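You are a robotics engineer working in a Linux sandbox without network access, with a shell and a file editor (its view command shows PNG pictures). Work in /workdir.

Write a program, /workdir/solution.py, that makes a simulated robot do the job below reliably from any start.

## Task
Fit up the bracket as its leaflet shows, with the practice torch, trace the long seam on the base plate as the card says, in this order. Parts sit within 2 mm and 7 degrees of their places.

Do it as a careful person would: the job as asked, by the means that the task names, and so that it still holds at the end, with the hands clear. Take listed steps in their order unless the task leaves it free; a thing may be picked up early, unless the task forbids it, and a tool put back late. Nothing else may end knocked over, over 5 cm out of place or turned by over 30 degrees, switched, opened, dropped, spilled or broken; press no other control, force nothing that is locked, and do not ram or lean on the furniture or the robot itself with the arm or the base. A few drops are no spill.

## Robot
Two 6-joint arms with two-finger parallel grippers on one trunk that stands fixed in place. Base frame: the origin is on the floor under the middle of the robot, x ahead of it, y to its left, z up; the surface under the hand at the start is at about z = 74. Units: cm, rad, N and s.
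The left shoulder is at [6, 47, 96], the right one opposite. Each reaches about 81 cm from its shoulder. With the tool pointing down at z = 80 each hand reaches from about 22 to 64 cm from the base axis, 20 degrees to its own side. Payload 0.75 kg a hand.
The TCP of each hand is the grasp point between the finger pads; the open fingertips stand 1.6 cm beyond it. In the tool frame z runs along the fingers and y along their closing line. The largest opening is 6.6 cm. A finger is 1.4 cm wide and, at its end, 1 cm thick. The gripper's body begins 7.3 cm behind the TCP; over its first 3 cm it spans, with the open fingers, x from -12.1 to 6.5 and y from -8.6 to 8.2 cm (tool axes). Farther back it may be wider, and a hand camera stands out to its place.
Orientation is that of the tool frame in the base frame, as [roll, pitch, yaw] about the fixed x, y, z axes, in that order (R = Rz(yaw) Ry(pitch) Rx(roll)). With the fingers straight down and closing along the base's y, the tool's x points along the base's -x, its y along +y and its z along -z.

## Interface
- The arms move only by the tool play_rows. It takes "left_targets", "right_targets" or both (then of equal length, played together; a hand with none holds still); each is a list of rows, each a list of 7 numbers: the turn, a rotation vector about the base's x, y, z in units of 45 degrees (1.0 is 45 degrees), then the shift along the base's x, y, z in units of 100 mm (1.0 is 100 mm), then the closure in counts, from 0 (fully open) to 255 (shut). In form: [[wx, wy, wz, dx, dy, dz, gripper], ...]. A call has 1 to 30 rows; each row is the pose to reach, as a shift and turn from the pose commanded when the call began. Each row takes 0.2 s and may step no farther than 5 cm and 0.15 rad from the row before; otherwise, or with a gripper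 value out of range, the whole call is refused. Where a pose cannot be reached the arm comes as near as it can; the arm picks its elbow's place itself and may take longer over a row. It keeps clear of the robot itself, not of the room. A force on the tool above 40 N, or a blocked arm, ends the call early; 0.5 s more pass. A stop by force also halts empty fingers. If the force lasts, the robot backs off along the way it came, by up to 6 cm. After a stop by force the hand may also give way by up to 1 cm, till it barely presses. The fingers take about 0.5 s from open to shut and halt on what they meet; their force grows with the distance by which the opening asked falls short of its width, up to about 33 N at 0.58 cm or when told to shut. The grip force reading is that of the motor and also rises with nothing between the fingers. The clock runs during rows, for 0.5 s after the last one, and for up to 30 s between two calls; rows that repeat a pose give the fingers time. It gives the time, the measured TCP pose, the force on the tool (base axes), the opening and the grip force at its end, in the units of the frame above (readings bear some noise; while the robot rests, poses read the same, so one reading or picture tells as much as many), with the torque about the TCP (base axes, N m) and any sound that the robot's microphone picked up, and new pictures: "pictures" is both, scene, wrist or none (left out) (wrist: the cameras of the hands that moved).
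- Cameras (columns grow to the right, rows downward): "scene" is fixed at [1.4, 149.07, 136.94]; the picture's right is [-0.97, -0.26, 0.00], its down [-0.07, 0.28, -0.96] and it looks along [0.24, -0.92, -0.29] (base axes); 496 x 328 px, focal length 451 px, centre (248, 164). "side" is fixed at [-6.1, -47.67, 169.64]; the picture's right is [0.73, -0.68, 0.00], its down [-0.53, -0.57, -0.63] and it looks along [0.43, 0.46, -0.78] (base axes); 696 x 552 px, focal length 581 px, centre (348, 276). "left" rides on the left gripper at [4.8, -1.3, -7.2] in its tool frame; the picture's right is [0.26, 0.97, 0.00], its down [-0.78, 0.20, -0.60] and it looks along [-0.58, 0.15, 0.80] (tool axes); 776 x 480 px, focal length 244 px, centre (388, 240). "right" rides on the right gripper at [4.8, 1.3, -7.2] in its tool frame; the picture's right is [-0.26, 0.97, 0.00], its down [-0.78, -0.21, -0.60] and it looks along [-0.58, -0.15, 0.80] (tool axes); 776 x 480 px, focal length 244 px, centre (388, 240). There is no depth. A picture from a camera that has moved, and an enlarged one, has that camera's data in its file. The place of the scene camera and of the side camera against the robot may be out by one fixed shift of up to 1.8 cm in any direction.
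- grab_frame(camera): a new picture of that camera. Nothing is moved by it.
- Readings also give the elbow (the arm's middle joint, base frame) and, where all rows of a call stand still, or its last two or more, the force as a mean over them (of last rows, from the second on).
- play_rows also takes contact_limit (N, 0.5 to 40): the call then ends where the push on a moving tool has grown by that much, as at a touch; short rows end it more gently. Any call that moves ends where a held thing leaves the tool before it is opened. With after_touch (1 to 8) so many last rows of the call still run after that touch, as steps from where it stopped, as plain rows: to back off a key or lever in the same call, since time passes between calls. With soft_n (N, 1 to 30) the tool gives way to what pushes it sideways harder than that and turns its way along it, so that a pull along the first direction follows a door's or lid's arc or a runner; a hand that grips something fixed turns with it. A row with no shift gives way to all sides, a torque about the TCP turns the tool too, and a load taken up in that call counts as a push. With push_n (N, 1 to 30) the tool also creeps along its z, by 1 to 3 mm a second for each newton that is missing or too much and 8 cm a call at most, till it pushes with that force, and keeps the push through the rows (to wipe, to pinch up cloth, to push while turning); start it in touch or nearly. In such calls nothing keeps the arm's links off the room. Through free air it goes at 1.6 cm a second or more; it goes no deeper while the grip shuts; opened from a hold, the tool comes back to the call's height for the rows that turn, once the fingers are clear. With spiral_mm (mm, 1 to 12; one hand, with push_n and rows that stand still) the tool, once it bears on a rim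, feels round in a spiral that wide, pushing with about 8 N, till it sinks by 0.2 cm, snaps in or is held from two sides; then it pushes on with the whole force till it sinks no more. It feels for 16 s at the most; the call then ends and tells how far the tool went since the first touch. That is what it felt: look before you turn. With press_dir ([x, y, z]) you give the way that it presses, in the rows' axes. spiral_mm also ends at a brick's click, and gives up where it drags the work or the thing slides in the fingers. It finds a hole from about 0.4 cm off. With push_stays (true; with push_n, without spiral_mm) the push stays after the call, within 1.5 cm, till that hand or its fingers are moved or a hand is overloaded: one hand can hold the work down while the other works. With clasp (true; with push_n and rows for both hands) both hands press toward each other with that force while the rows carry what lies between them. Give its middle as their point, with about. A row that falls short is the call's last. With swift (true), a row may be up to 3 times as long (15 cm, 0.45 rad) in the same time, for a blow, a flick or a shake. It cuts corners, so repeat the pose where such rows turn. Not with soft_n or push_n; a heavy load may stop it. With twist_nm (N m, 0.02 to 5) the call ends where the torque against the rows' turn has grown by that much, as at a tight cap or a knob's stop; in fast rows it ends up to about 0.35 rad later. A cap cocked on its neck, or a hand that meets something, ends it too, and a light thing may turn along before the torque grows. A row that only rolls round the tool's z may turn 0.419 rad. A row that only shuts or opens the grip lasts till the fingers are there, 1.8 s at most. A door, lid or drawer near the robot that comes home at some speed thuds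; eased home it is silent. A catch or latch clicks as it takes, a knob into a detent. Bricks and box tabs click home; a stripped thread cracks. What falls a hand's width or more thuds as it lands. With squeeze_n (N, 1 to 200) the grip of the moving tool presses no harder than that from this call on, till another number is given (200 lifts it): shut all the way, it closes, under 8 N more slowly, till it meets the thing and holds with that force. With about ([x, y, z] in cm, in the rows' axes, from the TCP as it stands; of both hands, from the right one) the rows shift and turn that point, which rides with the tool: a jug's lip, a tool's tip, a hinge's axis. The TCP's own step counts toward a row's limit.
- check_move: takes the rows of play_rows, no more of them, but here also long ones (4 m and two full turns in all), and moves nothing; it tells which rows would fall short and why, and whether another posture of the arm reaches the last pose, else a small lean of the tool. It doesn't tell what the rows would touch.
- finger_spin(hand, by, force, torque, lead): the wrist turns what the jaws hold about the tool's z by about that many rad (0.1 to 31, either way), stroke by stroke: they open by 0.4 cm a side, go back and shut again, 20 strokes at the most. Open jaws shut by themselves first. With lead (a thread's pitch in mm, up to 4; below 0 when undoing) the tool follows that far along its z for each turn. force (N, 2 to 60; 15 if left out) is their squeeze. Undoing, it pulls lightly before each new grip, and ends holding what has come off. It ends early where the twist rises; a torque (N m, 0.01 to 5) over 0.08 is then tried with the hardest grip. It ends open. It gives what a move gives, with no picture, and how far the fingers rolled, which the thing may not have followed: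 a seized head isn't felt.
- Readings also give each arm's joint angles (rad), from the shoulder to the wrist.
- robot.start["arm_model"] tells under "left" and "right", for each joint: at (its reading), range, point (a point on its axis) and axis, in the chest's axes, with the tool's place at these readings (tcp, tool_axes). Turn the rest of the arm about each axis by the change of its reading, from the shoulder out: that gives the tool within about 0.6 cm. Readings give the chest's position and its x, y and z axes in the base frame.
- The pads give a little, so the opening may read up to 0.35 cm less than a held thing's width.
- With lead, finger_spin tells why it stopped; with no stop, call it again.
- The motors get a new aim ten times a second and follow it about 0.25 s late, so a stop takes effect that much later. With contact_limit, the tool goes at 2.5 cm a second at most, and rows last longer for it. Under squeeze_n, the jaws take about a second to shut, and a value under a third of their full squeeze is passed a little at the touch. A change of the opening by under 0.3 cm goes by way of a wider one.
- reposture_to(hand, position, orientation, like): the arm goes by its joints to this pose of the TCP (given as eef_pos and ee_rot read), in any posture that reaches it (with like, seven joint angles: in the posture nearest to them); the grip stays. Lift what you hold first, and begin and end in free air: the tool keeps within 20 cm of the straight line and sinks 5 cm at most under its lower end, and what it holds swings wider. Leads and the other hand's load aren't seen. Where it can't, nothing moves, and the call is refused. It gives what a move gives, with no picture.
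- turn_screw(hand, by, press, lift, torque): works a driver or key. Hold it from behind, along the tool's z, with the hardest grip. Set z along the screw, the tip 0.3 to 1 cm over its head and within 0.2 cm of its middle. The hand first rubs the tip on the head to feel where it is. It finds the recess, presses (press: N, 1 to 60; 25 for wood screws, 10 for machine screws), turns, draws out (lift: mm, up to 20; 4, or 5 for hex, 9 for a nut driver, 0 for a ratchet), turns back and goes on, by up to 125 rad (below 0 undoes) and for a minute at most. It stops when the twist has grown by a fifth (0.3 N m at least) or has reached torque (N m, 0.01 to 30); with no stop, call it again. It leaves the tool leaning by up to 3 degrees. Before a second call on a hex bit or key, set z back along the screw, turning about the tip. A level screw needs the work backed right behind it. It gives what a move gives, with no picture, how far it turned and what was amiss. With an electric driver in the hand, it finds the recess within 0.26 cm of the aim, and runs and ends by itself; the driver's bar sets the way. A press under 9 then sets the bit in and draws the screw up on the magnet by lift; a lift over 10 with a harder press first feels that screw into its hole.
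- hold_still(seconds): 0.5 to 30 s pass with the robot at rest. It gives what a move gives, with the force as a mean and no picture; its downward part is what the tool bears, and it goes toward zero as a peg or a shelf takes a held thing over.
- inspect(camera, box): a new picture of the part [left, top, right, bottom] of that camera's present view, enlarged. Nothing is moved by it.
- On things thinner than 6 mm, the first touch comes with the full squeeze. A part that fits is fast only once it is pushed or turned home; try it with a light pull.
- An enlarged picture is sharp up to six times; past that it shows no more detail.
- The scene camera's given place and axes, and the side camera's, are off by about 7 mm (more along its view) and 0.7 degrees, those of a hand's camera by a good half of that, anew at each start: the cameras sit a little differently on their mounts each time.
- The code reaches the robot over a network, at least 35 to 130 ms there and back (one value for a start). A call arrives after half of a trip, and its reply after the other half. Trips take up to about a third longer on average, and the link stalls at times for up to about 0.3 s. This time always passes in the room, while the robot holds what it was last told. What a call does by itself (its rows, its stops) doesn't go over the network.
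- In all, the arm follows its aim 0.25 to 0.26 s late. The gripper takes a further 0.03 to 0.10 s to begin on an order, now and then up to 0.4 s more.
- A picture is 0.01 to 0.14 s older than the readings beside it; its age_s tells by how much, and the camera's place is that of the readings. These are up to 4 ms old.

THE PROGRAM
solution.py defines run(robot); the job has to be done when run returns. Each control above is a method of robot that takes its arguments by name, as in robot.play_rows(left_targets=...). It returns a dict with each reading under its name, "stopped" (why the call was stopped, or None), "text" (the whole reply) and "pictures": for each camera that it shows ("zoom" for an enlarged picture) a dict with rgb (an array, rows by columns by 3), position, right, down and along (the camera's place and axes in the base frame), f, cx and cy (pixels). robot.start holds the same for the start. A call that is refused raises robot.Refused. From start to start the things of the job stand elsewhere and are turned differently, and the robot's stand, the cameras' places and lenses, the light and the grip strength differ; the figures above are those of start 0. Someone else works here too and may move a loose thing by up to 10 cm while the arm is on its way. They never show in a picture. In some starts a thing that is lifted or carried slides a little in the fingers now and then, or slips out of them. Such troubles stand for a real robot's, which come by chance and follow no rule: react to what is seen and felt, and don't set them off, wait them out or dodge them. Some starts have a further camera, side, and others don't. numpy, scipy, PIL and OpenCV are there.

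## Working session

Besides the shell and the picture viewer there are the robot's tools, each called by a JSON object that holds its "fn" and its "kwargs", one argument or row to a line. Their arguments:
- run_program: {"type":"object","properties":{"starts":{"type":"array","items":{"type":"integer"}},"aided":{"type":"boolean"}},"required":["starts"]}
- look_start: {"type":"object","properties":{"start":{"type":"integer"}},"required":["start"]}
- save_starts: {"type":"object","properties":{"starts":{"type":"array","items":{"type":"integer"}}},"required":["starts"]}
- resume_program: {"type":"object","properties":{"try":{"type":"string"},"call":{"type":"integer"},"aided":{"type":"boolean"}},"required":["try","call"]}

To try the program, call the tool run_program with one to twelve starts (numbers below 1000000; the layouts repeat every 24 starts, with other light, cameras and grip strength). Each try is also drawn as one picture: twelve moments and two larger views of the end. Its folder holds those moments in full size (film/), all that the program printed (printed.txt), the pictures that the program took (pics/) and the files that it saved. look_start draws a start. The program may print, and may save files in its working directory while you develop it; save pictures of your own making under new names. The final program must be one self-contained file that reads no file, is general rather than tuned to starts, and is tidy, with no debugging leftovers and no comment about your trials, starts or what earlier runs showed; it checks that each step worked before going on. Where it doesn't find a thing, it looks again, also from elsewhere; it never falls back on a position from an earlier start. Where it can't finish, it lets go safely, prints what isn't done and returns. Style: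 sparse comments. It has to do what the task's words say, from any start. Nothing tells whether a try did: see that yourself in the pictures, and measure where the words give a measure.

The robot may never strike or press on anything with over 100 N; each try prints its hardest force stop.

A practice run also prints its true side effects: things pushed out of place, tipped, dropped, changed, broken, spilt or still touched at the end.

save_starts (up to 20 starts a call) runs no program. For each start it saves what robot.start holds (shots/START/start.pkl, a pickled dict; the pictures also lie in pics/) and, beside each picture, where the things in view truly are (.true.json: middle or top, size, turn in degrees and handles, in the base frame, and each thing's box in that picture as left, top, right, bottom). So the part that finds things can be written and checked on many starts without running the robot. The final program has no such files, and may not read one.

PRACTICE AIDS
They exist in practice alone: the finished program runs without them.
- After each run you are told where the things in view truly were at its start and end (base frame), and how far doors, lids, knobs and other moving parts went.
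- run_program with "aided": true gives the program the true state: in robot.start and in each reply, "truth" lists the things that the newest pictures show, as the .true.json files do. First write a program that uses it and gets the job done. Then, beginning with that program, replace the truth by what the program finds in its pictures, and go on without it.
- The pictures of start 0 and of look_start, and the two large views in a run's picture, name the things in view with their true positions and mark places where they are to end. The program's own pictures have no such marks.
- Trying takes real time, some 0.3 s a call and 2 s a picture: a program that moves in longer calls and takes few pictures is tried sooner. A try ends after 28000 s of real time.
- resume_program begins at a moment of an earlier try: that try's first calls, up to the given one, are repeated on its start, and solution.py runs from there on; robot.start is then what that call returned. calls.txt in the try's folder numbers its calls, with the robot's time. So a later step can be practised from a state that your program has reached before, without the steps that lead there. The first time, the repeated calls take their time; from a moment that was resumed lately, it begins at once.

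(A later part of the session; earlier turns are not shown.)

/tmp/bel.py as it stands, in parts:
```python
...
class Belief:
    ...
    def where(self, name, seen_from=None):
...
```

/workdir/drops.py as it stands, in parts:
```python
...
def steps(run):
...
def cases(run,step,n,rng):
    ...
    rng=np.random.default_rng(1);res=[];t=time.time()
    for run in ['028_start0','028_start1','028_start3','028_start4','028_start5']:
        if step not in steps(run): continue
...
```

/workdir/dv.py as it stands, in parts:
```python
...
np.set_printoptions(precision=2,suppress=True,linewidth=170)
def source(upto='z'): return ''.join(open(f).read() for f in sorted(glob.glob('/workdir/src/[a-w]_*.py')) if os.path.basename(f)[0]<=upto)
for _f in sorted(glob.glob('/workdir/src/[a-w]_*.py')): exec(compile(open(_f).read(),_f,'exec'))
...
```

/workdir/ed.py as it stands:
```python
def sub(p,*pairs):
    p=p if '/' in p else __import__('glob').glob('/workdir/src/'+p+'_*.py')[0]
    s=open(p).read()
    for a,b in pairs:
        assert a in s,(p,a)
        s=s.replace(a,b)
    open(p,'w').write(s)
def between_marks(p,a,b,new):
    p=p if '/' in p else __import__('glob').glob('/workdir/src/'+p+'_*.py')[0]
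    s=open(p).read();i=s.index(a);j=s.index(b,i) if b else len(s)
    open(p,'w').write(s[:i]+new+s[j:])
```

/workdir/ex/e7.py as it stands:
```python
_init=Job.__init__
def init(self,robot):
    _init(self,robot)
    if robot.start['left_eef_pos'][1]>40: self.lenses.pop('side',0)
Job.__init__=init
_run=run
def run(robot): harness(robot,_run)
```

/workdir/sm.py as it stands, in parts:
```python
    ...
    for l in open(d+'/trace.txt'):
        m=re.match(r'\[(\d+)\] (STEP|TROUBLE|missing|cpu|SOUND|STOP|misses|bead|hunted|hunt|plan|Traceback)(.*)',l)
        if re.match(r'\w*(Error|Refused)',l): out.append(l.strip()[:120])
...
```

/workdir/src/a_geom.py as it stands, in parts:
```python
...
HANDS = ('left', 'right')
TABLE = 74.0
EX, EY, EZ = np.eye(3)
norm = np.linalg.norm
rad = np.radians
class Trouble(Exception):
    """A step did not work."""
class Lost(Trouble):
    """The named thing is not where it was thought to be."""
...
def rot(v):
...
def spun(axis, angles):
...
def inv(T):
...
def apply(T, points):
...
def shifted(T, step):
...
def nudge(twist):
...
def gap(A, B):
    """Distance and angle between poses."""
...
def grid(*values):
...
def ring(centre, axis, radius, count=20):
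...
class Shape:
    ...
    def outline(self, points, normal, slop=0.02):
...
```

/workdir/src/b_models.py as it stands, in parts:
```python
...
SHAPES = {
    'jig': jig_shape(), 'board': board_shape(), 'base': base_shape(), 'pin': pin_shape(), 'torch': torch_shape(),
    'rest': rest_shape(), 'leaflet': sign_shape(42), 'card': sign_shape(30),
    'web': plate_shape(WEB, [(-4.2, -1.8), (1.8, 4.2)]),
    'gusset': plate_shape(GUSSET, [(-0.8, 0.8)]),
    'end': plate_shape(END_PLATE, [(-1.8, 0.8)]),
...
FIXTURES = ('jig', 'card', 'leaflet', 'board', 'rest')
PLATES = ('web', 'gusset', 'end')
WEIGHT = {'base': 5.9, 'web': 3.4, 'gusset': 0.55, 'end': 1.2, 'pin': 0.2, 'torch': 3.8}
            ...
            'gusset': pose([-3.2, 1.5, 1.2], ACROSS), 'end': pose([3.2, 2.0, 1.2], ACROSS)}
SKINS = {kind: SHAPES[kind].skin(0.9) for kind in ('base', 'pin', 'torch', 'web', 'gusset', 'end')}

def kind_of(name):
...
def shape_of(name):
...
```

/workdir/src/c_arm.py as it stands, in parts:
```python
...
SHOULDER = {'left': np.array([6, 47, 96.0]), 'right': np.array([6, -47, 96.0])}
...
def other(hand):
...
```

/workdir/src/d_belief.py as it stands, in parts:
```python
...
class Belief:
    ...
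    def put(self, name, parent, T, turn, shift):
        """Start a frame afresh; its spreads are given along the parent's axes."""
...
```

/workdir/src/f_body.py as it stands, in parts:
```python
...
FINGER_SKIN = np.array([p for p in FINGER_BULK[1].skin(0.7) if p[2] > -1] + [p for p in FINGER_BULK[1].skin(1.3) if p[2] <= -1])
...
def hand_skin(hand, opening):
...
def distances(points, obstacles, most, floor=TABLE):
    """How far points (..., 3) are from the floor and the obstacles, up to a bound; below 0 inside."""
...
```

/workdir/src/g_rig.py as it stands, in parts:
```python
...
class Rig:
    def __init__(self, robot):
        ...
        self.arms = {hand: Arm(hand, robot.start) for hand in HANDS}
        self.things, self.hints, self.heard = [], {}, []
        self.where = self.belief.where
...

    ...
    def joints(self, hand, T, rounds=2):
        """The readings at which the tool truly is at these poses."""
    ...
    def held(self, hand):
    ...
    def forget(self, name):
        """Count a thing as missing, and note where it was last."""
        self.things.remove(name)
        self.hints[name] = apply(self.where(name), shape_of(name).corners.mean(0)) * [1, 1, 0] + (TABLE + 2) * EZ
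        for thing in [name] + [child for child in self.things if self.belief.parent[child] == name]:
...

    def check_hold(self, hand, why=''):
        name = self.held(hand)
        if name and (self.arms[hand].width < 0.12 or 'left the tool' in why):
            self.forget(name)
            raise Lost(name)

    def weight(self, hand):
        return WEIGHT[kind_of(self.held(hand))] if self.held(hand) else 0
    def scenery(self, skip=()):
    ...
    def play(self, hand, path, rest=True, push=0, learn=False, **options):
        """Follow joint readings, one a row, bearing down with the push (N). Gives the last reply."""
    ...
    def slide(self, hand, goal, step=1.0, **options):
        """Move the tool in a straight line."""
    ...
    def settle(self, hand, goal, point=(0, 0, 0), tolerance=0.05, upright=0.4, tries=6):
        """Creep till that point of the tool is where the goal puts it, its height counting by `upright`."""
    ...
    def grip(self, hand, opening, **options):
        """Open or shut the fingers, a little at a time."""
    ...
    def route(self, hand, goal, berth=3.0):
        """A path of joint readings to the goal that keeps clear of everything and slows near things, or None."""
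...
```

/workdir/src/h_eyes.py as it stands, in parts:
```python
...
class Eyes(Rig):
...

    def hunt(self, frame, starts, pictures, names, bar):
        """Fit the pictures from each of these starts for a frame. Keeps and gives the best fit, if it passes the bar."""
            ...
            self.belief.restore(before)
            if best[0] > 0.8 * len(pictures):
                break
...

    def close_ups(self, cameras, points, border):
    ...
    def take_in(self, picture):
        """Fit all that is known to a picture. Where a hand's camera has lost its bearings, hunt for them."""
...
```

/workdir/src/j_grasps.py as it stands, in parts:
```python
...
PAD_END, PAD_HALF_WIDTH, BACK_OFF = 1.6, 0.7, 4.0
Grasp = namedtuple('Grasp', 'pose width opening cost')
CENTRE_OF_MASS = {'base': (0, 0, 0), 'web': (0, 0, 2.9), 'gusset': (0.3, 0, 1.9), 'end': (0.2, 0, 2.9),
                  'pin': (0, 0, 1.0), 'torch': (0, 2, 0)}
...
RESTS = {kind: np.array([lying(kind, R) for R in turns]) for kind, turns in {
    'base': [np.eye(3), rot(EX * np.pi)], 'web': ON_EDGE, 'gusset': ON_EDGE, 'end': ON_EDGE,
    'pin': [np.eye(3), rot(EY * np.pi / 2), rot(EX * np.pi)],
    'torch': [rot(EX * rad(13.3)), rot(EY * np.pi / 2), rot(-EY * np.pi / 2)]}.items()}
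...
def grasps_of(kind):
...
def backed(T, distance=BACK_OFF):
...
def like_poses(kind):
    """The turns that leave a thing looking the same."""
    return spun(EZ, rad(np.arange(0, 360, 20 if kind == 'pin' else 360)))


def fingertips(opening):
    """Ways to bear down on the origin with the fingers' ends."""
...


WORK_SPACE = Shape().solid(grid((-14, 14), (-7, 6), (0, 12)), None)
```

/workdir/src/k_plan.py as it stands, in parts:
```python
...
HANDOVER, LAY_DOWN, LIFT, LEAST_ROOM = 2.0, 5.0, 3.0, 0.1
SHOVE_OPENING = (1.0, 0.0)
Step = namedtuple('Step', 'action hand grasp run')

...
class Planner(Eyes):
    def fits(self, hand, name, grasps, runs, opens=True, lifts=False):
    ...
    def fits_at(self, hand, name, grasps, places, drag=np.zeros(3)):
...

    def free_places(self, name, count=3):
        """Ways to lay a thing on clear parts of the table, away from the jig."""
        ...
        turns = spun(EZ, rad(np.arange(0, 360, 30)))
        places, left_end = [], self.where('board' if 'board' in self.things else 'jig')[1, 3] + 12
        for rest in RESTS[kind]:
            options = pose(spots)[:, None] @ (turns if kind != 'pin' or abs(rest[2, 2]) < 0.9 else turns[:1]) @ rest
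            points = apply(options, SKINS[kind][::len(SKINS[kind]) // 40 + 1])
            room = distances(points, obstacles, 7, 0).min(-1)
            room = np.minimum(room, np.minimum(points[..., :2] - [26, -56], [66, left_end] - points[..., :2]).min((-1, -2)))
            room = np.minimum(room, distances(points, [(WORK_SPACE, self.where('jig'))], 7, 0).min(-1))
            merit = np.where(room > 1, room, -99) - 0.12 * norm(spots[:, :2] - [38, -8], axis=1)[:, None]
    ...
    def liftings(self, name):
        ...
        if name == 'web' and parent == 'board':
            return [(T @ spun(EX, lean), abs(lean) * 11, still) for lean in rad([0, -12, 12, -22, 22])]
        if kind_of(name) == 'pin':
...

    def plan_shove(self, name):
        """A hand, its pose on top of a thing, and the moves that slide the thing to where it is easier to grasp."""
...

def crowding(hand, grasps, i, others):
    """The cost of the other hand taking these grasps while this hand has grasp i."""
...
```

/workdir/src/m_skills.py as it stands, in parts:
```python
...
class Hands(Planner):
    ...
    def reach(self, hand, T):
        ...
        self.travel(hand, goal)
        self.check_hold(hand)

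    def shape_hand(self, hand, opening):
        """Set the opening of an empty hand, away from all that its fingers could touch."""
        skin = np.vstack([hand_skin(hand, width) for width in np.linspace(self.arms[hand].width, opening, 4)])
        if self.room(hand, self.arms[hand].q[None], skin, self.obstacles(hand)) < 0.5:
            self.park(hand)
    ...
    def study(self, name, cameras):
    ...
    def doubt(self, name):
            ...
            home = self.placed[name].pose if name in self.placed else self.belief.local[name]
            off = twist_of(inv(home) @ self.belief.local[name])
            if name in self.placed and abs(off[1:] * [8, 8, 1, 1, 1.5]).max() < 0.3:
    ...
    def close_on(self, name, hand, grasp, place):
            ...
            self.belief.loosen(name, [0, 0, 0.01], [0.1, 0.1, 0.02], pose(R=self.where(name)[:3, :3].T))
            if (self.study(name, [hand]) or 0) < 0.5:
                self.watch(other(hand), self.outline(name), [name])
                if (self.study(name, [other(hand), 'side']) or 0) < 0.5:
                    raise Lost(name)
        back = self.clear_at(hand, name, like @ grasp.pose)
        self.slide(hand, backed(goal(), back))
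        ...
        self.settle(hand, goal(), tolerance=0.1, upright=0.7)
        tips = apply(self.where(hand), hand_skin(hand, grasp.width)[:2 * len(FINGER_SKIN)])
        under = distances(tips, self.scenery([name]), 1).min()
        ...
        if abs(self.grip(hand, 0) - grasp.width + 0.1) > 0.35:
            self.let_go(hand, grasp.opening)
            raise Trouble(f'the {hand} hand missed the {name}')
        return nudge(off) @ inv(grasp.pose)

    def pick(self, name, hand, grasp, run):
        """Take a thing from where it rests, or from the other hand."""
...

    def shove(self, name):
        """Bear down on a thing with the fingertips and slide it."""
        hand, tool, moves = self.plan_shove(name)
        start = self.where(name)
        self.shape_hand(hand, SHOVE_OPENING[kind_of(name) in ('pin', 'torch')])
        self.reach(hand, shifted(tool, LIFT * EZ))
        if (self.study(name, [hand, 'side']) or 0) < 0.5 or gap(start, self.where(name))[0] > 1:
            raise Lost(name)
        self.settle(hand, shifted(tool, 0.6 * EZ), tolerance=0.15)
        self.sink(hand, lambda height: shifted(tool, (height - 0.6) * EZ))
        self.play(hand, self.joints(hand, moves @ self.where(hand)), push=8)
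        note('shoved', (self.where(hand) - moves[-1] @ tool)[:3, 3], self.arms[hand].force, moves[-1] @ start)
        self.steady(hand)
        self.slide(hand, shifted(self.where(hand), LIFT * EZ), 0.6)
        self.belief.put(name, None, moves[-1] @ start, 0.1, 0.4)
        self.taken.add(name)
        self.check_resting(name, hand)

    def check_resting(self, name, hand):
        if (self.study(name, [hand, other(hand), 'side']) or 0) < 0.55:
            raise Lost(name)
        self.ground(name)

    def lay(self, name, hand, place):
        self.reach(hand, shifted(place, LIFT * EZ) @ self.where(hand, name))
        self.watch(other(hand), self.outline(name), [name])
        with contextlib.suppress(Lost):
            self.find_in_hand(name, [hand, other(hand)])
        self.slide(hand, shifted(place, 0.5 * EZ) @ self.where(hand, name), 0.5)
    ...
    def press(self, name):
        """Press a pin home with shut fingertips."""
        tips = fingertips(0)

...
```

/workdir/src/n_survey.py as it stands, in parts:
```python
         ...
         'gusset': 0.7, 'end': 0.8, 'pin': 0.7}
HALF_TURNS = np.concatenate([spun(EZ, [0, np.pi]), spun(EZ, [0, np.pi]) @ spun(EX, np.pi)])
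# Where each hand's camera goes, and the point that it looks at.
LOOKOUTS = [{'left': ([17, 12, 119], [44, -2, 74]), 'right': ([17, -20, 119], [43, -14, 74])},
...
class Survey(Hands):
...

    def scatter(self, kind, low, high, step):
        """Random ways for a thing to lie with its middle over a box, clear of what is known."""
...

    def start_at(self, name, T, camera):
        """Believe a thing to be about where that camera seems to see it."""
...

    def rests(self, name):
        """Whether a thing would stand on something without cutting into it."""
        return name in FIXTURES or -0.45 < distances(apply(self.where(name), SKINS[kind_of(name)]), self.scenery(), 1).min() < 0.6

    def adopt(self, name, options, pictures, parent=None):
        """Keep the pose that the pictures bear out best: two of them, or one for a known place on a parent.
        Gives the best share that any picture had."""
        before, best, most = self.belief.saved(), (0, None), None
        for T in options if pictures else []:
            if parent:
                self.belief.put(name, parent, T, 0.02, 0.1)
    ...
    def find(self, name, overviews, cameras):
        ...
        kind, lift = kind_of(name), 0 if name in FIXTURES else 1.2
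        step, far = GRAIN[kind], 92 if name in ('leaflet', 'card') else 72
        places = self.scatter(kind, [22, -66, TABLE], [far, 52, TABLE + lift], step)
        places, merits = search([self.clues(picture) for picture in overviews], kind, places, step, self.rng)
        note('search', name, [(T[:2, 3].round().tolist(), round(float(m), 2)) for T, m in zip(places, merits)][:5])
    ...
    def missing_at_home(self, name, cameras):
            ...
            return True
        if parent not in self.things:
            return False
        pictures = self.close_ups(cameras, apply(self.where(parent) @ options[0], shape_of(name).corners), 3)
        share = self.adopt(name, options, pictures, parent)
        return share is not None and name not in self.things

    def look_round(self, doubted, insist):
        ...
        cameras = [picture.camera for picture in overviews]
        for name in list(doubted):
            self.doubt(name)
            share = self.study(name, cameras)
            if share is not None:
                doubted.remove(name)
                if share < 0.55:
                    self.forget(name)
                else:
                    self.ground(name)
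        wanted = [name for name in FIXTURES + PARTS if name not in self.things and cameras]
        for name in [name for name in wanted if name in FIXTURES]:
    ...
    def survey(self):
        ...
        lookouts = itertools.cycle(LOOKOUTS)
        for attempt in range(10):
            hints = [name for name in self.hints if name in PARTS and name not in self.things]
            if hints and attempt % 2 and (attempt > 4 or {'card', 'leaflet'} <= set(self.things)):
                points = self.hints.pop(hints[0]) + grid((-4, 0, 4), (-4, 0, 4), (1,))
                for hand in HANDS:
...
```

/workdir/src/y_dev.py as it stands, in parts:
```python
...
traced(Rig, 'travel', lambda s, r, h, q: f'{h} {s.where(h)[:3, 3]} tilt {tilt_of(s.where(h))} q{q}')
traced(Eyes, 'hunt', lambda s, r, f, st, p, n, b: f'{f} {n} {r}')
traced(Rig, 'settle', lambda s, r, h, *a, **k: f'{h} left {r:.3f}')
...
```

```bash
cd /workdir && rm -rf runs/00[3-9]* runs/01[0-6]* && python3 - <<'E'
from ed import *
# symmetric web
sub('j',("rad(np.arange(0, 360, 20 if kind == 'pin' else 360))","rad(np.arange(0, 360, {'pin': 20, 'web': 180}.get(kind, 360)))"))
between_marks('j','def fingertips','WORK_SPACE','''def fingertips(yaws, opening):
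    """Ways to stand the fingers' ends on the origin."""
    turns = [rot(EZ * yaw) @ rot(EY * tilt) @ rot(EX * np.pi) for yaw, tilt in rad(grid(yaws, (-62, -50, -35, -20, 0, 20, 35, 50, 62)))]
    tools = np.array([pose(R=R) @ pose([PAD_HALF_WIDTH * np.sign(R[2, 0].round(2)), 0, -PAD_END]) for R in turns])
    return Grasp(tools, *np.full((2, len(tools)), opening), 2 + 2 * tools[:, 2, 2])


HALF_TURNS = np.concatenate([spun(EZ, [0, np.pi]), spun(EZ, [0, np.pi]) @ spun(EX, np.pi)])
LOOKALIKES = {'base': HALF_TURNS, 'web': pose(3 * EZ) @ HALF_TURNS[::2] @ pose(-3 * EZ)}
''')
sub('n',("HALF_TURNS = np.concatenate([spun(EZ, [0, np.pi]), spun(EZ, [0, np.pi]) @ spun(EX, np.pi)])\n",""))
sub('m',("tips = fingertips(0)","tips = fingertips(range(0, 360, 20), 0)"))
sub('k',("SHOVE_OPENING = (1.0, 0.0)\n",""),
("""            return [(T @ spun(EX, lean), abs(lean) * 11, still) for lean in rad([0, -12, 12, -22, 22])]""",
"""            now = np.arcsin(T[2, 1])
            return [(T @ spun(EX, lean - now), abs(lean - now) * 11, still) for lean in [now, *rad([-12, 12, -22, 22])]]"""),
("""        places, left_end = [], self.where('board' if 'board' in self.things else 'jig')[1, 3] + 12
""","""        places = []
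"""),
("""            room = distances(points, obstacles, 7, 0).min(-1)
            room = np.minimum(room, np.minimum(points[..., :2] - [26, -56], [66, left_end] - points[..., :2]).min((-1, -2)))
""","""            room = np.minimum(distances(points, obstacles, 7, 0).min(-1), self.inland(points))
"""),
("""    def free_places(""","""    def inland(self, points):
        \"\"\"How far points (..., N, 3) stay inside the part of the table that things may be put on.\"\"\"
        left_end = self.where('board' if 'board' in self.things else 'jig')[1, 3] + 12
        return np.minimum(points[..., :2] - [26, -56], [66, left_end] - points[..., :2]).min((-1, -2))

    def free_places("""))
between_marks('k','    def plan_shove','def crowding','''    def shoves(self, name):
        """Ways to push a thing by one of its sides: the fingertips' poses against it, and strokes for them."""
        kind, T = kind_of(name), self.where(name)
        corners, middle = apply(T, SHAPES[kind].corners), apply(T, CENTRE_OF_MASS[kind])
        hull, tips = ConvexHull(corners[:, :2]), fingertips((0, 180), 1.2 * (kind != 'pin'))
        for ends, side in zip(hull.simplices, hull.equations):
            if norm(np.subtract(*corners[ends, :2])) > 1.4:
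                foot = np.r_[middle[:2] - side[:2] * (side @ np.r_[middle[:2], 1]), corners[:, 2].min() + 0.2]
                foot, backs = pose(foot, rot(EZ * np.arctan2(-side[1], -side[0]))), np.arange(0, 4, 0.2)
                skin = apply(foot @ shifted(tips.pose, -backs[:, None, None] * EX), hand_skin('left', tips.width[0]))
                clear = distances(skin, [(SHAPES[kind], T)], 1, 0).min(-1) > 0.5
                tools = shifted(tips.pose, -backs[clear.argmax(0), None] * EX)
                strokes = self.rng.uniform([0, 0, 1, -0.3, 0, 0], [0, 0, 1, 0.3, 0, 0], (40, 6))
                strokes = np.c_[np.zeros((40, 2)), self.rng.uniform([-0.05, 1, -0.3, 0], [0.05, 1, 0.3, 0], (40, 4))]
                yield foot, tips._replace(pose=tools, cost=np.where(clear.any(0), tips.cost, np.inf)), strokes * np.linspace(2, 12, 40)[:, None]

    def plan_shove(self, name):
        """A hand, its poses and opening for pushing a thing to where it is easier to grasp, and where that is."""
        T, grasps, obstacles, best = self.where(name), grasps_of(kind_of(name)), self.scenery([name]), (np.inf,)
        for foot, tips, strokes in self.shoves(name):
            runs = foot @ nudge(strokes[:, None] * np.linspace(0, 1, 25)[:, None])
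            points = apply(runs[:, ::3] @ inv(foot) @ T, SKINS[kind_of(name)]) + 0.3 * EZ
            room, inland = distances(points, obstacles, 3, 0).min(-1), self.inland(points)
            far = norm(points[:, -1].mean(1)[:, None] - list(SHOULDER.values()), axis=-1).min(1)
            merit = room[:, -1] - 0.3 * (far - 60).clip(0) + 0.5 * inland[:, -1].clip(max=0)
            good = np.flatnonzero((room.min(1) > min(room[0, 0], 0.2) - 0.1) & (inland[:, -1] > min(inland[0, 0], 0) - 3))
            good = good[np.argsort(-merit[good])[:16]]
            if not len(good):
                continue
            places = runs[good, -1] @ inv(foot) @ T
            picking = np.min([(self.fits_at(hand, name, grasps, places)[0] + grasps.cost).min(1, initial=16) for hand in HANDS], 0)
            for hand in HANDS:
                costs = self.fits(hand, name, tips, runs[good, ::12]) + tips.cost + (picking - merit[good])[:, None]
                k, j = np.unravel_index(costs.argmin(), costs.shape)
                if costs[k, j] < best[0]:
                    best = costs[k, j], hand, runs[good[k]] @ tips.pose[j], tips.width[j], shifted(places[k], -0.5 * foot[:3, 0])
                    note('shove', name, hand, strokes[good[k]], picking[k], costs[k, j])
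        if np.isinf(best[0]):
            raise Trouble(f'no way to take up the {name}')
        return best[1:]


''')
sub('k',("""                strokes = self.rng.uniform([0, 0, 1, -0.3, 0, 0], [0, 0, 1, 0.3, 0, 0], (40, 6))
                strokes = np.c_[np.zeros((40, 2)), self.rng.uniform([-0.05, 1, -0.3, 0], [0.05, 1, 0.3, 0], (40, 4))]
                yield foot, tips._replace(pose=tools, cost=np.where(clear.any(0), tips.cost, np.inf)), strokes * np.linspace(2, 12, 40)[:, None]
""","""                strokes = self.rng.uniform([0, 0, -0.05, 1, -0.3, 0], [0, 0, 0.05, 1, 0.3, 0], (40, 6)) * np.linspace(2, 12, 40)[:, None]
                yield foot, tips._replace(pose=tools, cost=np.where(clear.any(0), tips.cost, np.inf)), strokes
"""))
between_marks('m','    def shove','    def check_resting','''    def shove(self, name):
        """Push a thing along with the fingertips."""
        hand, stroke, opening, place = self.plan_shove(name)
        start = self.where(name)
        self.shape_hand(hand, opening)
        self.reach(hand, backed(stroke[0]))
        if (self.study(name, [hand, 'side']) or 0) < 0.5 or gap(start, self.where(name))[0] > 1:
            raise Lost(name)
        moved = self.where(name) @ inv(start)
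        stroke = shifted(stroke, (moved @ stroke[0] - stroke[0])[:3, 3])
        self.settle(hand, backed(stroke[0], 1.2), tolerance=0.15)
        self.slide(hand, stroke[0], 0.5)
        self.touch_down(hand, name)
        self.play(hand, self.joints(hand, shifted(stroke, (self.where(hand) - stroke[0])[2, 3] * EZ)), push=2)
        note('shoved', (self.where(hand) - stroke[-1])[:3, 3], self.arms[hand].force, place[:3, 3])
        self.slide(hand, backed(stroke[-3]), 0.6)
        self.belief.put(name, None, place, [0.03, 0.03, 0.15], [0.6, 0.6, 0.1])
        self.taken.add(name)
        self.check_resting(name, hand)

    def touch_down(self, hand, name):
        """Bring fingertips that are just over what a thing lies on down onto that."""
        tips = apply(self.where(hand), hand_skin(hand, self.arms[hand].width)[:2 * len(FINGER_SKIN)])
        under, lower = distances(np.stack([tips, tips - 0.1 * EZ]), self.scenery([name]), 1).min(1)
        if under - lower > 0.09 and under < 0.4:
            self.slide(hand, shifted(self.where(hand), -(under + 0.05) * EZ), 0.1)

''')
between_marks('m',"        tips = apply(self.where(hand), hand_skin(hand, grasp.width)","        off = twist_of","""        if giver is None:
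            self.touch_down(hand, name)
""")
sub('m',("""            if (self.study(name, [hand]) or 0) < 0.5:
                self.watch(other(hand), self.outline(name), [name])
                if (self.study(name, [other(hand), 'side']) or 0) < 0.5:
                    raise Lost(name)
""","""            share = self.study(name, [hand])
            if share is None or 0.3 < share < 0.5:
                self.watch(other(hand), self.outline(name), [name])
                share = self.study(name, [other(hand), 'side'])
            if (share or 0) < 0.5:
                self.lose(name)
"""),
("""            self.let_go(hand, grasp.opening)
            raise Trouble(f'the {hand} hand missed the {name}')
""","""            self.let_go(hand, grasp.opening)
            if giver in HANDS:
                raise Trouble(f'the {hand} hand missed the {name}')
            self.lose(name)
"""),
("""        self.check_hold(hand)
        self.find_in_hand(name, [hand, giver])
""","""        self.check_hold(hand)
        self.find_in_hand(name, [hand, giver])
        if giver is None and name in LOOKALIKES:
            pictures = self.close_ups([hand, other(hand), 'side'], self.outline(name), 3)
            self.hunt(name, self.belief.local[name] @ LOOKALIKES[name], pictures, [name], 0, 1)
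"""),
("""gap(start, self.where(name))[0] > 1:
            raise Lost(name)""","""gap(start, self.where(name))[0] > 1:
            self.lose(name)"""),
("""or 0) < 0.55:
            raise Lost(name)
        self.ground(name)""","""or 0) < 0.55:
            self.lose(name)
        self.ground(name)"""))
sub('h',("def hunt(self, frame, starts, pictures, names, bar):","def hunt(self, frame, starts, pictures, names, bar, enough=0.8):"),("best[0] > 0.8 * len(pictures)","best[0] > enough * len(pictures)"))
sub('y',("lambda s, r, f, st, p, n, b: f'{f} {n} {r}'","lambda s, r, f, st, p, n, *b: f'{f} {n} {r and np.array(r)} {s.belief.local[f][:3, 2]}'"))
sub('g',("self.things, self.hints, self.heard = [], {}, []","self.things, self.last_seen, self.hints, self.heard = [], {}, {}, []"),
("self.hints[name] = apply(self.where(name), shape_of","self.last_seen[name] = self.hints[name] = apply(self.where(name), shape_of"),
("""    def check_hold(self, hand, why=''):""","""    def lose(self, name):
        self.forget(name)
        raise Lost(name)

    def check_hold(self, hand, why=''):"""),
("""            self.forget(name)
            raise Lost(name)

    def weight""","""            self.lose(name)

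    def weight"""))
between_marks('n','    def scatter','    def start_at','''    def relief(self):
        """The height of the table and of the known things on it, for each square cm."""
        heights = np.full((128, 256), TABLE)
        for name in self.things:
            if name in SKINS or kind_of(name) in SKINS:
                points = apply(self.where(name), SKINS[kind_of(name)])
                if self.belief.parent[name] not in HANDS:
                    np.maximum.at(heights, tuple(points[:, :2].round().astype(int).T), points[:, 2])
        return heights

    def scatter(self, kind, low, high, step):
        """Random ways for a thing to lie with its middle over a box, clear of what is known; half of them lie on top of that."""
        loose, rng, corners = kind not in FIXTURES, self.rng, SHAPES[kind].corners
        rests, turn = (RESTS[kind], np.pi) if loose else (np.eye(4)[None], 1.0)
        size = norm(np.ptp(corners, axis=0))
        count = int(np.clip(np.prod(np.subtract(high, low)[:2]) * len(rests) * turn * size / step ** 3, 20000, 300000))
        steep = rng.choice([0, min(0.4, 3 / size), 0.7 if kind in PLATES else 0], (3000, 1), p=[0.55, 0.3, 0.15])
        turns = spun(EZ, rng.uniform(-turn, turn, 3000) - np.pi / 2) @ pose(R=rot(rng.normal(size=(3000, 3)) * steep * loose))
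        turns = turns @ rests[rng.integers(len(rests), size=3000)]
        turns[:, 2, 3] -= apply(turns, corners)[..., 2].min(1)
        places = shifted(turns[rng.integers(3000, size=count)], rng.uniform(low, high, (count, 3)))
        if loose:
            points = apply(places[::2], SKINS[kind][::len(SKINS[kind]) // 12])
            places[::2, 2, 3] += (self.relief()[tuple(points[..., :2].round().astype(int).T)].T - points[..., 2]).max(1)
        middles = apply(places, corners.mean(0))
        twins = [norm(middles - self.outline(name).mean(0), axis=1) > 1.7 for name in self.things if kind_of(name) == kind]
        return places[np.all([distances(middles, self.scenery(), 0, 0) > -0.5] + twins, 0)]

''')
sub('n',("""            if name in SKINS or kind_of(name) in SKINS:
                points = apply(self.where(name), SKINS[kind_of(name)])
                if self.belief.parent[name] not in HANDS:
                    np.maximum""","""            if name not in SIGNS and self.belief.parent[name] not in HANDS:
                points = apply(self.where(name), SKINS[kind_of(name)])
                np.maximum"""))
sub('b',("SKINS = {kind: SHAPES[kind].skin(0.9) for kind in ('base', 'pin', 'torch', 'web', 'gusset', 'end')}","SKINS = {kind: shape.skin(0.9) for kind, shape in SHAPES.items() if kind not in SIGNS}"),
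("PLATES = (","SIGNS = ('card', 'leaflet')\nPLATES = ("))
between_marks('n','    def rests','    def adopt','''    def rests(self, name):
        """Whether a thing would lie still there, without cutting into anything."""
        if name in FIXTURES:
            return True
        points = apply(self.where(name), SKINS[kind_of(name)])
        gaps = distances(points, self.scenery(), 1)
        props = (points[gaps < 0.75] - apply(self.where(name), CENTRE_OF_MASS[kind_of(name)])) @ ring([0, 0, 0], EZ, 1, 12).T
        return gaps.min() > -0.45 and props.max(0, initial=-9).min() > -0.9 and distances(points, self.scenery(SIGNS), 1).min() < 0.6

''')
sub('n',("""        step, far = GRAIN[kind], 92 if name in ('leaflet', 'card') else 72
        places = self.scatter(kind, [22, -66, TABLE], [far, 52, TABLE + lift], step)
""","""        step, low, high = GRAIN[kind], [22, -66], [92 if name in SIGNS else 72, 52]
        if name in self.last_seen:
            low, high = (np.clip(self.last_seen[name][:2] + way, low, high) for way in (-17, 17))
        places = self.scatter(kind, [*low, TABLE], [*high, TABLE + lift], step)
"""),
("""        if parent not in self.things:
            return False
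""","""        if parent not in self.things:
            return False
        if name in PLATES:
            options = (options @ spun(EX, [0, -0.3, 0.3])[:, None]).reshape(-1, 4, 4)
"""),
("""        for name in list(doubted):
            self.doubt(name)
            share = self.study(name, cameras)
            if share is not None:
                doubted.remove(name)
                if share < 0.55:
                    self.forget(name)
                else:
                    self.ground(name)
""","""        shares = {}
        for name in doubted:
            self.doubt(name)
        for name in sorted(doubted, key=lambda name: -len(shape_of(name).marks) * shape_of(name).pitch):
            if shares.get(name, 0) < 0.72:
                for picture in self.close_ups(cameras, self.outline(name), 4):
                    found = {thing: share for thing, share in self.take_in(picture).items() if thing == name or share >= 0.72}
                    shares.update({thing: max(share, shares.get(thing, 0)) for thing, share in found.items()})
            if name in shares:
                doubted.remove(name)
                if shares[name] < 0.55:
                    self.forget(name)
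                else:
                    self.ground(name)
"""),
("""{'card', 'leaflet'} <= set(self.things)""","set(SIGNS) <= set(self.things)"),
("""        for attempt in range(10):
""","""        for attempt in range(10):
            if attempt == 6:
                self.last_seen.clear()
"""))
E
cat > ex/e9.py <<'E'
exec(open('/workdir/ex/e7.py').read()) if 0 else None
_run=run
def run(robot): harness(robot,_run)
_travel=Rig.travel
DROPPED=[];DICE=np.random.default_rng()
def travel(self,hand,goal):
    name=self.held(hand)
    if name and name not in DROPPED and DICE.uniform()<{'pin':0.25,'base':0.25,'torch':0.3}.get(kind_of(name),0.7):
        path=self.route(hand,goal);k=int(DICE.integers(5,15))
        if path is not None and len(path)>k+2:
            DROPPED.append(name);arm=self.arms[hand]
            self.play(hand,path[:k],rest=False);note('DROP',name,self.where(name)[:3,3])
            arm.closure=int(max(0,255*(1-(arm.width+1.5)/6.6)));self.play(hand,path[k:k+2]);self.grip(hand,0);self.check_hold(hand)
    return _travel(self,hand,goal)
Rig.travel=travel
TN={'base':'base plate','web':'web plate','gusset':'small gusset','end':'end plate','pin':'red lock pin','torch':'practice torch'}
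def told(name):
    return [(t['centre'],t.get('yaw'),t.get('tilt')) for t in REC.truth or [] if t['name']==TN.get(kind_of(name))]
_adopt=Survey.adopt
def adopt(self,name,*a,**k):
    r=_adopt(self,name,*a,**k)
    if name in PARTS and name in self.taken:
        c=shape_of(name).corners
        note('ADOPT',name,name in self.things and apply(self.where(name),(c.min(0)+c.max(0))/2),told(name))
    return r
Survey.adopt=adopt
E
sed -i 1d ex/e9.py; sed -i 's/(STEP|TROUBLE|/(STEP|DROP|shoved|TROUBLE|/; s/elif k==.STOP.: t=.STOP./elif k in ("STOP","DROP","shoved"): t=k/' sm.py
cat > /tmp/sh.py <<'E'
import sys;sys.path.insert(0,'/workdir')
from drops import *
import dv
dv.note=lambda *a: 0
for step in sys.argv[1:]:
    rng=np.random.default_rng(1)
    for run in ['028_start0','028_start1','028_start3','028_start4','030_start16']:
        if step not in steps(run): continue
        for r,name,T in cases(run,step,8,rng):
            seat=SEATS[name];runs=r.where(seat.parent)@seat_runs(name,seat)
            if np.isfinite(r.plan(name,runs)[1]): continue
            print('   ',run[-1],apply(T,CENTRE_OF_MASS[kind_of(name)]).round(1),'x',T[:3,0].round(1),end=' ')
            for k in range(4):
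                t=time.time()
                try: h,st,o,p=r.plan_shove(name)
                except Trouble as e: print(e,end='');break
                r.belief.put(name,None,p,0.01,0.05)
                c=r.plan(name,runs)[1];print('->',h,apply(p,CENTRE_OF_MASS[name]).round(),round(c,1),round(time.time()-t),end='s ')
                if np.isfinite(c): break
            print()
E
(python3 /tmp/sh.py web > /tmp/o1 2>&1 & python3 /tmp/sh.py end gusset > /tmp/o2 2>&1; wait; cat /tmp/o1 /tmp/o2)
```

```text
    1 [64.   4.7 75.4] x [-1.  -0.2  0. ] -> left [64.  3. 75.] inf 2s -> left [65.  2. 75.] inf 2s no way to take up the web
    1 [62.   0.7 75.4] x [ 0.3 -1.   0. ] -> left [61. -2. 75.] inf 1s -> right [63. -2. 75.] inf 2s no way to take up the web
    1 [66.2  7.  75.4] x [0.6 0.8 0. ] -> left [67.  6. 75.] inf 2s no way to take up the web
    1 [63.3  3.4 75.4] x [-1.  -0.2  0. ] no way to take up the web
    4 [53.9  6.4 75.4] x [-0.8 -0.6  0. ] -> left [52. 12. 75.] 12.1 4s 
    4 [54.6 -6.  75.4] x [-0.8  0.5  0. ] no way to take up the web
    4 [53.6  0.1 75.4] x [0.9 0.3 0. ] -> left [54. -4. 75.] 15.0 10s 
    6 [59.9 -2.2 75.4] x [1.  0.2 0. ] no way to take up the web
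    6 [58.3  1.5 75.4] x [-0.5 -0.9  0. ] -> right [58.  4. 75.] inf 3s -> right [58.  6. 75.] inf 2s -> right [59.  7. 75.] inf 2s -> right [60.  9. 75.] inf 2s 
    6 [62.3 -1.9 75.4] x [-0.5 -0.9  0. ] no way to take up the web
    6 [63.  -2.4 75.4] x [ 0.3 -0.9  0. ] -> right [64. -1. 75.] inf 2s no way to take up the web
    6 [63.1  7.1 75.4] x [1.  0.2 0. ] no way to take up the web
    6 [58.   3.4 75.4] x [0.6 0.8 0. ] -> right [58.  5. 75.] inf 2s -> right [59.  8. 75.] inf 2s -> right [59.  9. 75.] inf 2s no way to take up the web
    0 [41.3 -8.  74.2] x [-1.  -0.2  0. ] -> right [39. -4. 74.] 5.2 7s 
    1 [56.8 -0.7 75.4] x [0.1 1.  0. ] -> left [58. -1. 75.] inf 5s -> left [59. -2. 75.] inf 3s no way to take up the end
    1 [55.3 -1.8 75.4] x [-0.4 -0.9  0. ] -> left [57. -2. 75.] inf 3s -> left [58. -4. 75.] inf 4s -> left [60. -5. 75.] inf 2s no way to take up the end
    3 [38.2  0.9 74.2] x [-1.   0.2  0. ] -> right [35. -5. 74.] 9.6 11s 
    6 [ 53.9 -21.   77.6] x [-0.2 -1.   0. ] no way to take up the end
    6 [47.3  2.3 75.4] x [ 0.9 -0.5  0. ] -> left [45. 13. 75.] 7.6 10s 
    0 [38.5 13.6 75.4] x [ 0.7 -0.8  0. ] no way to take up the gusset
    1 [ 55.2 -29.2  77.6] x [0.8 0.6 0. ] no way to take up the gusset
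    1 [ 55.5 -23.5  77.6] x [-0.7  0.7  0. ] no way to take up the gusset
    6 [ 53.7 -16.4  77.6] x [0.3 0.9 0. ] no way to take up the gusset
```

```bash
cd /workdir && ls && wc -l src/*.py && ls runs | tail -30
```

```text
bead.py
dims.py
drops.py
dv.py
ed.py
errs.py
ex
fr.py
jl.py
mk.py
ov.py
pics
runs
s1.py
shots
slips.py
sm.py
solution.py
src
start0
sv.py
t1.py
t2.py
t3.py
t4.py
t5.py
t6.py
t7.py
t8.py
tools.py
tor.py
tq.sh
tr.sh
why.py
z.py
   199 src/a_geom.py
   141 src/b_models.py
   123 src/c_arm.py
    93 src/d_belief.py
   281 src/e_vision.py
    53 src/f_body.py
   277 src/g_rig.py
    98 src/h_eyes.py
   102 src/j_grasps.py
   216 src/k_plan.py
   391 src/m_skills.py
   199 src/n_survey.py
   216 src/p_job.py
    39 src/x_base.py
   132 src/y_dev.py
  2560 total
025_start17
025_start19
025_start20
025_start23
025_start5
026_start10
026_start12
026_start22
026_start3
026_start6
026_start7
027_start11
027_start12
027_start3
027_start4
027_start6
027_start8
028_start0
028_start1
028_start2
028_start3
028_start4
028_start5
029_start5
030_start13
030_start14
030_start15
030_start16
030_start2
030_start9
```

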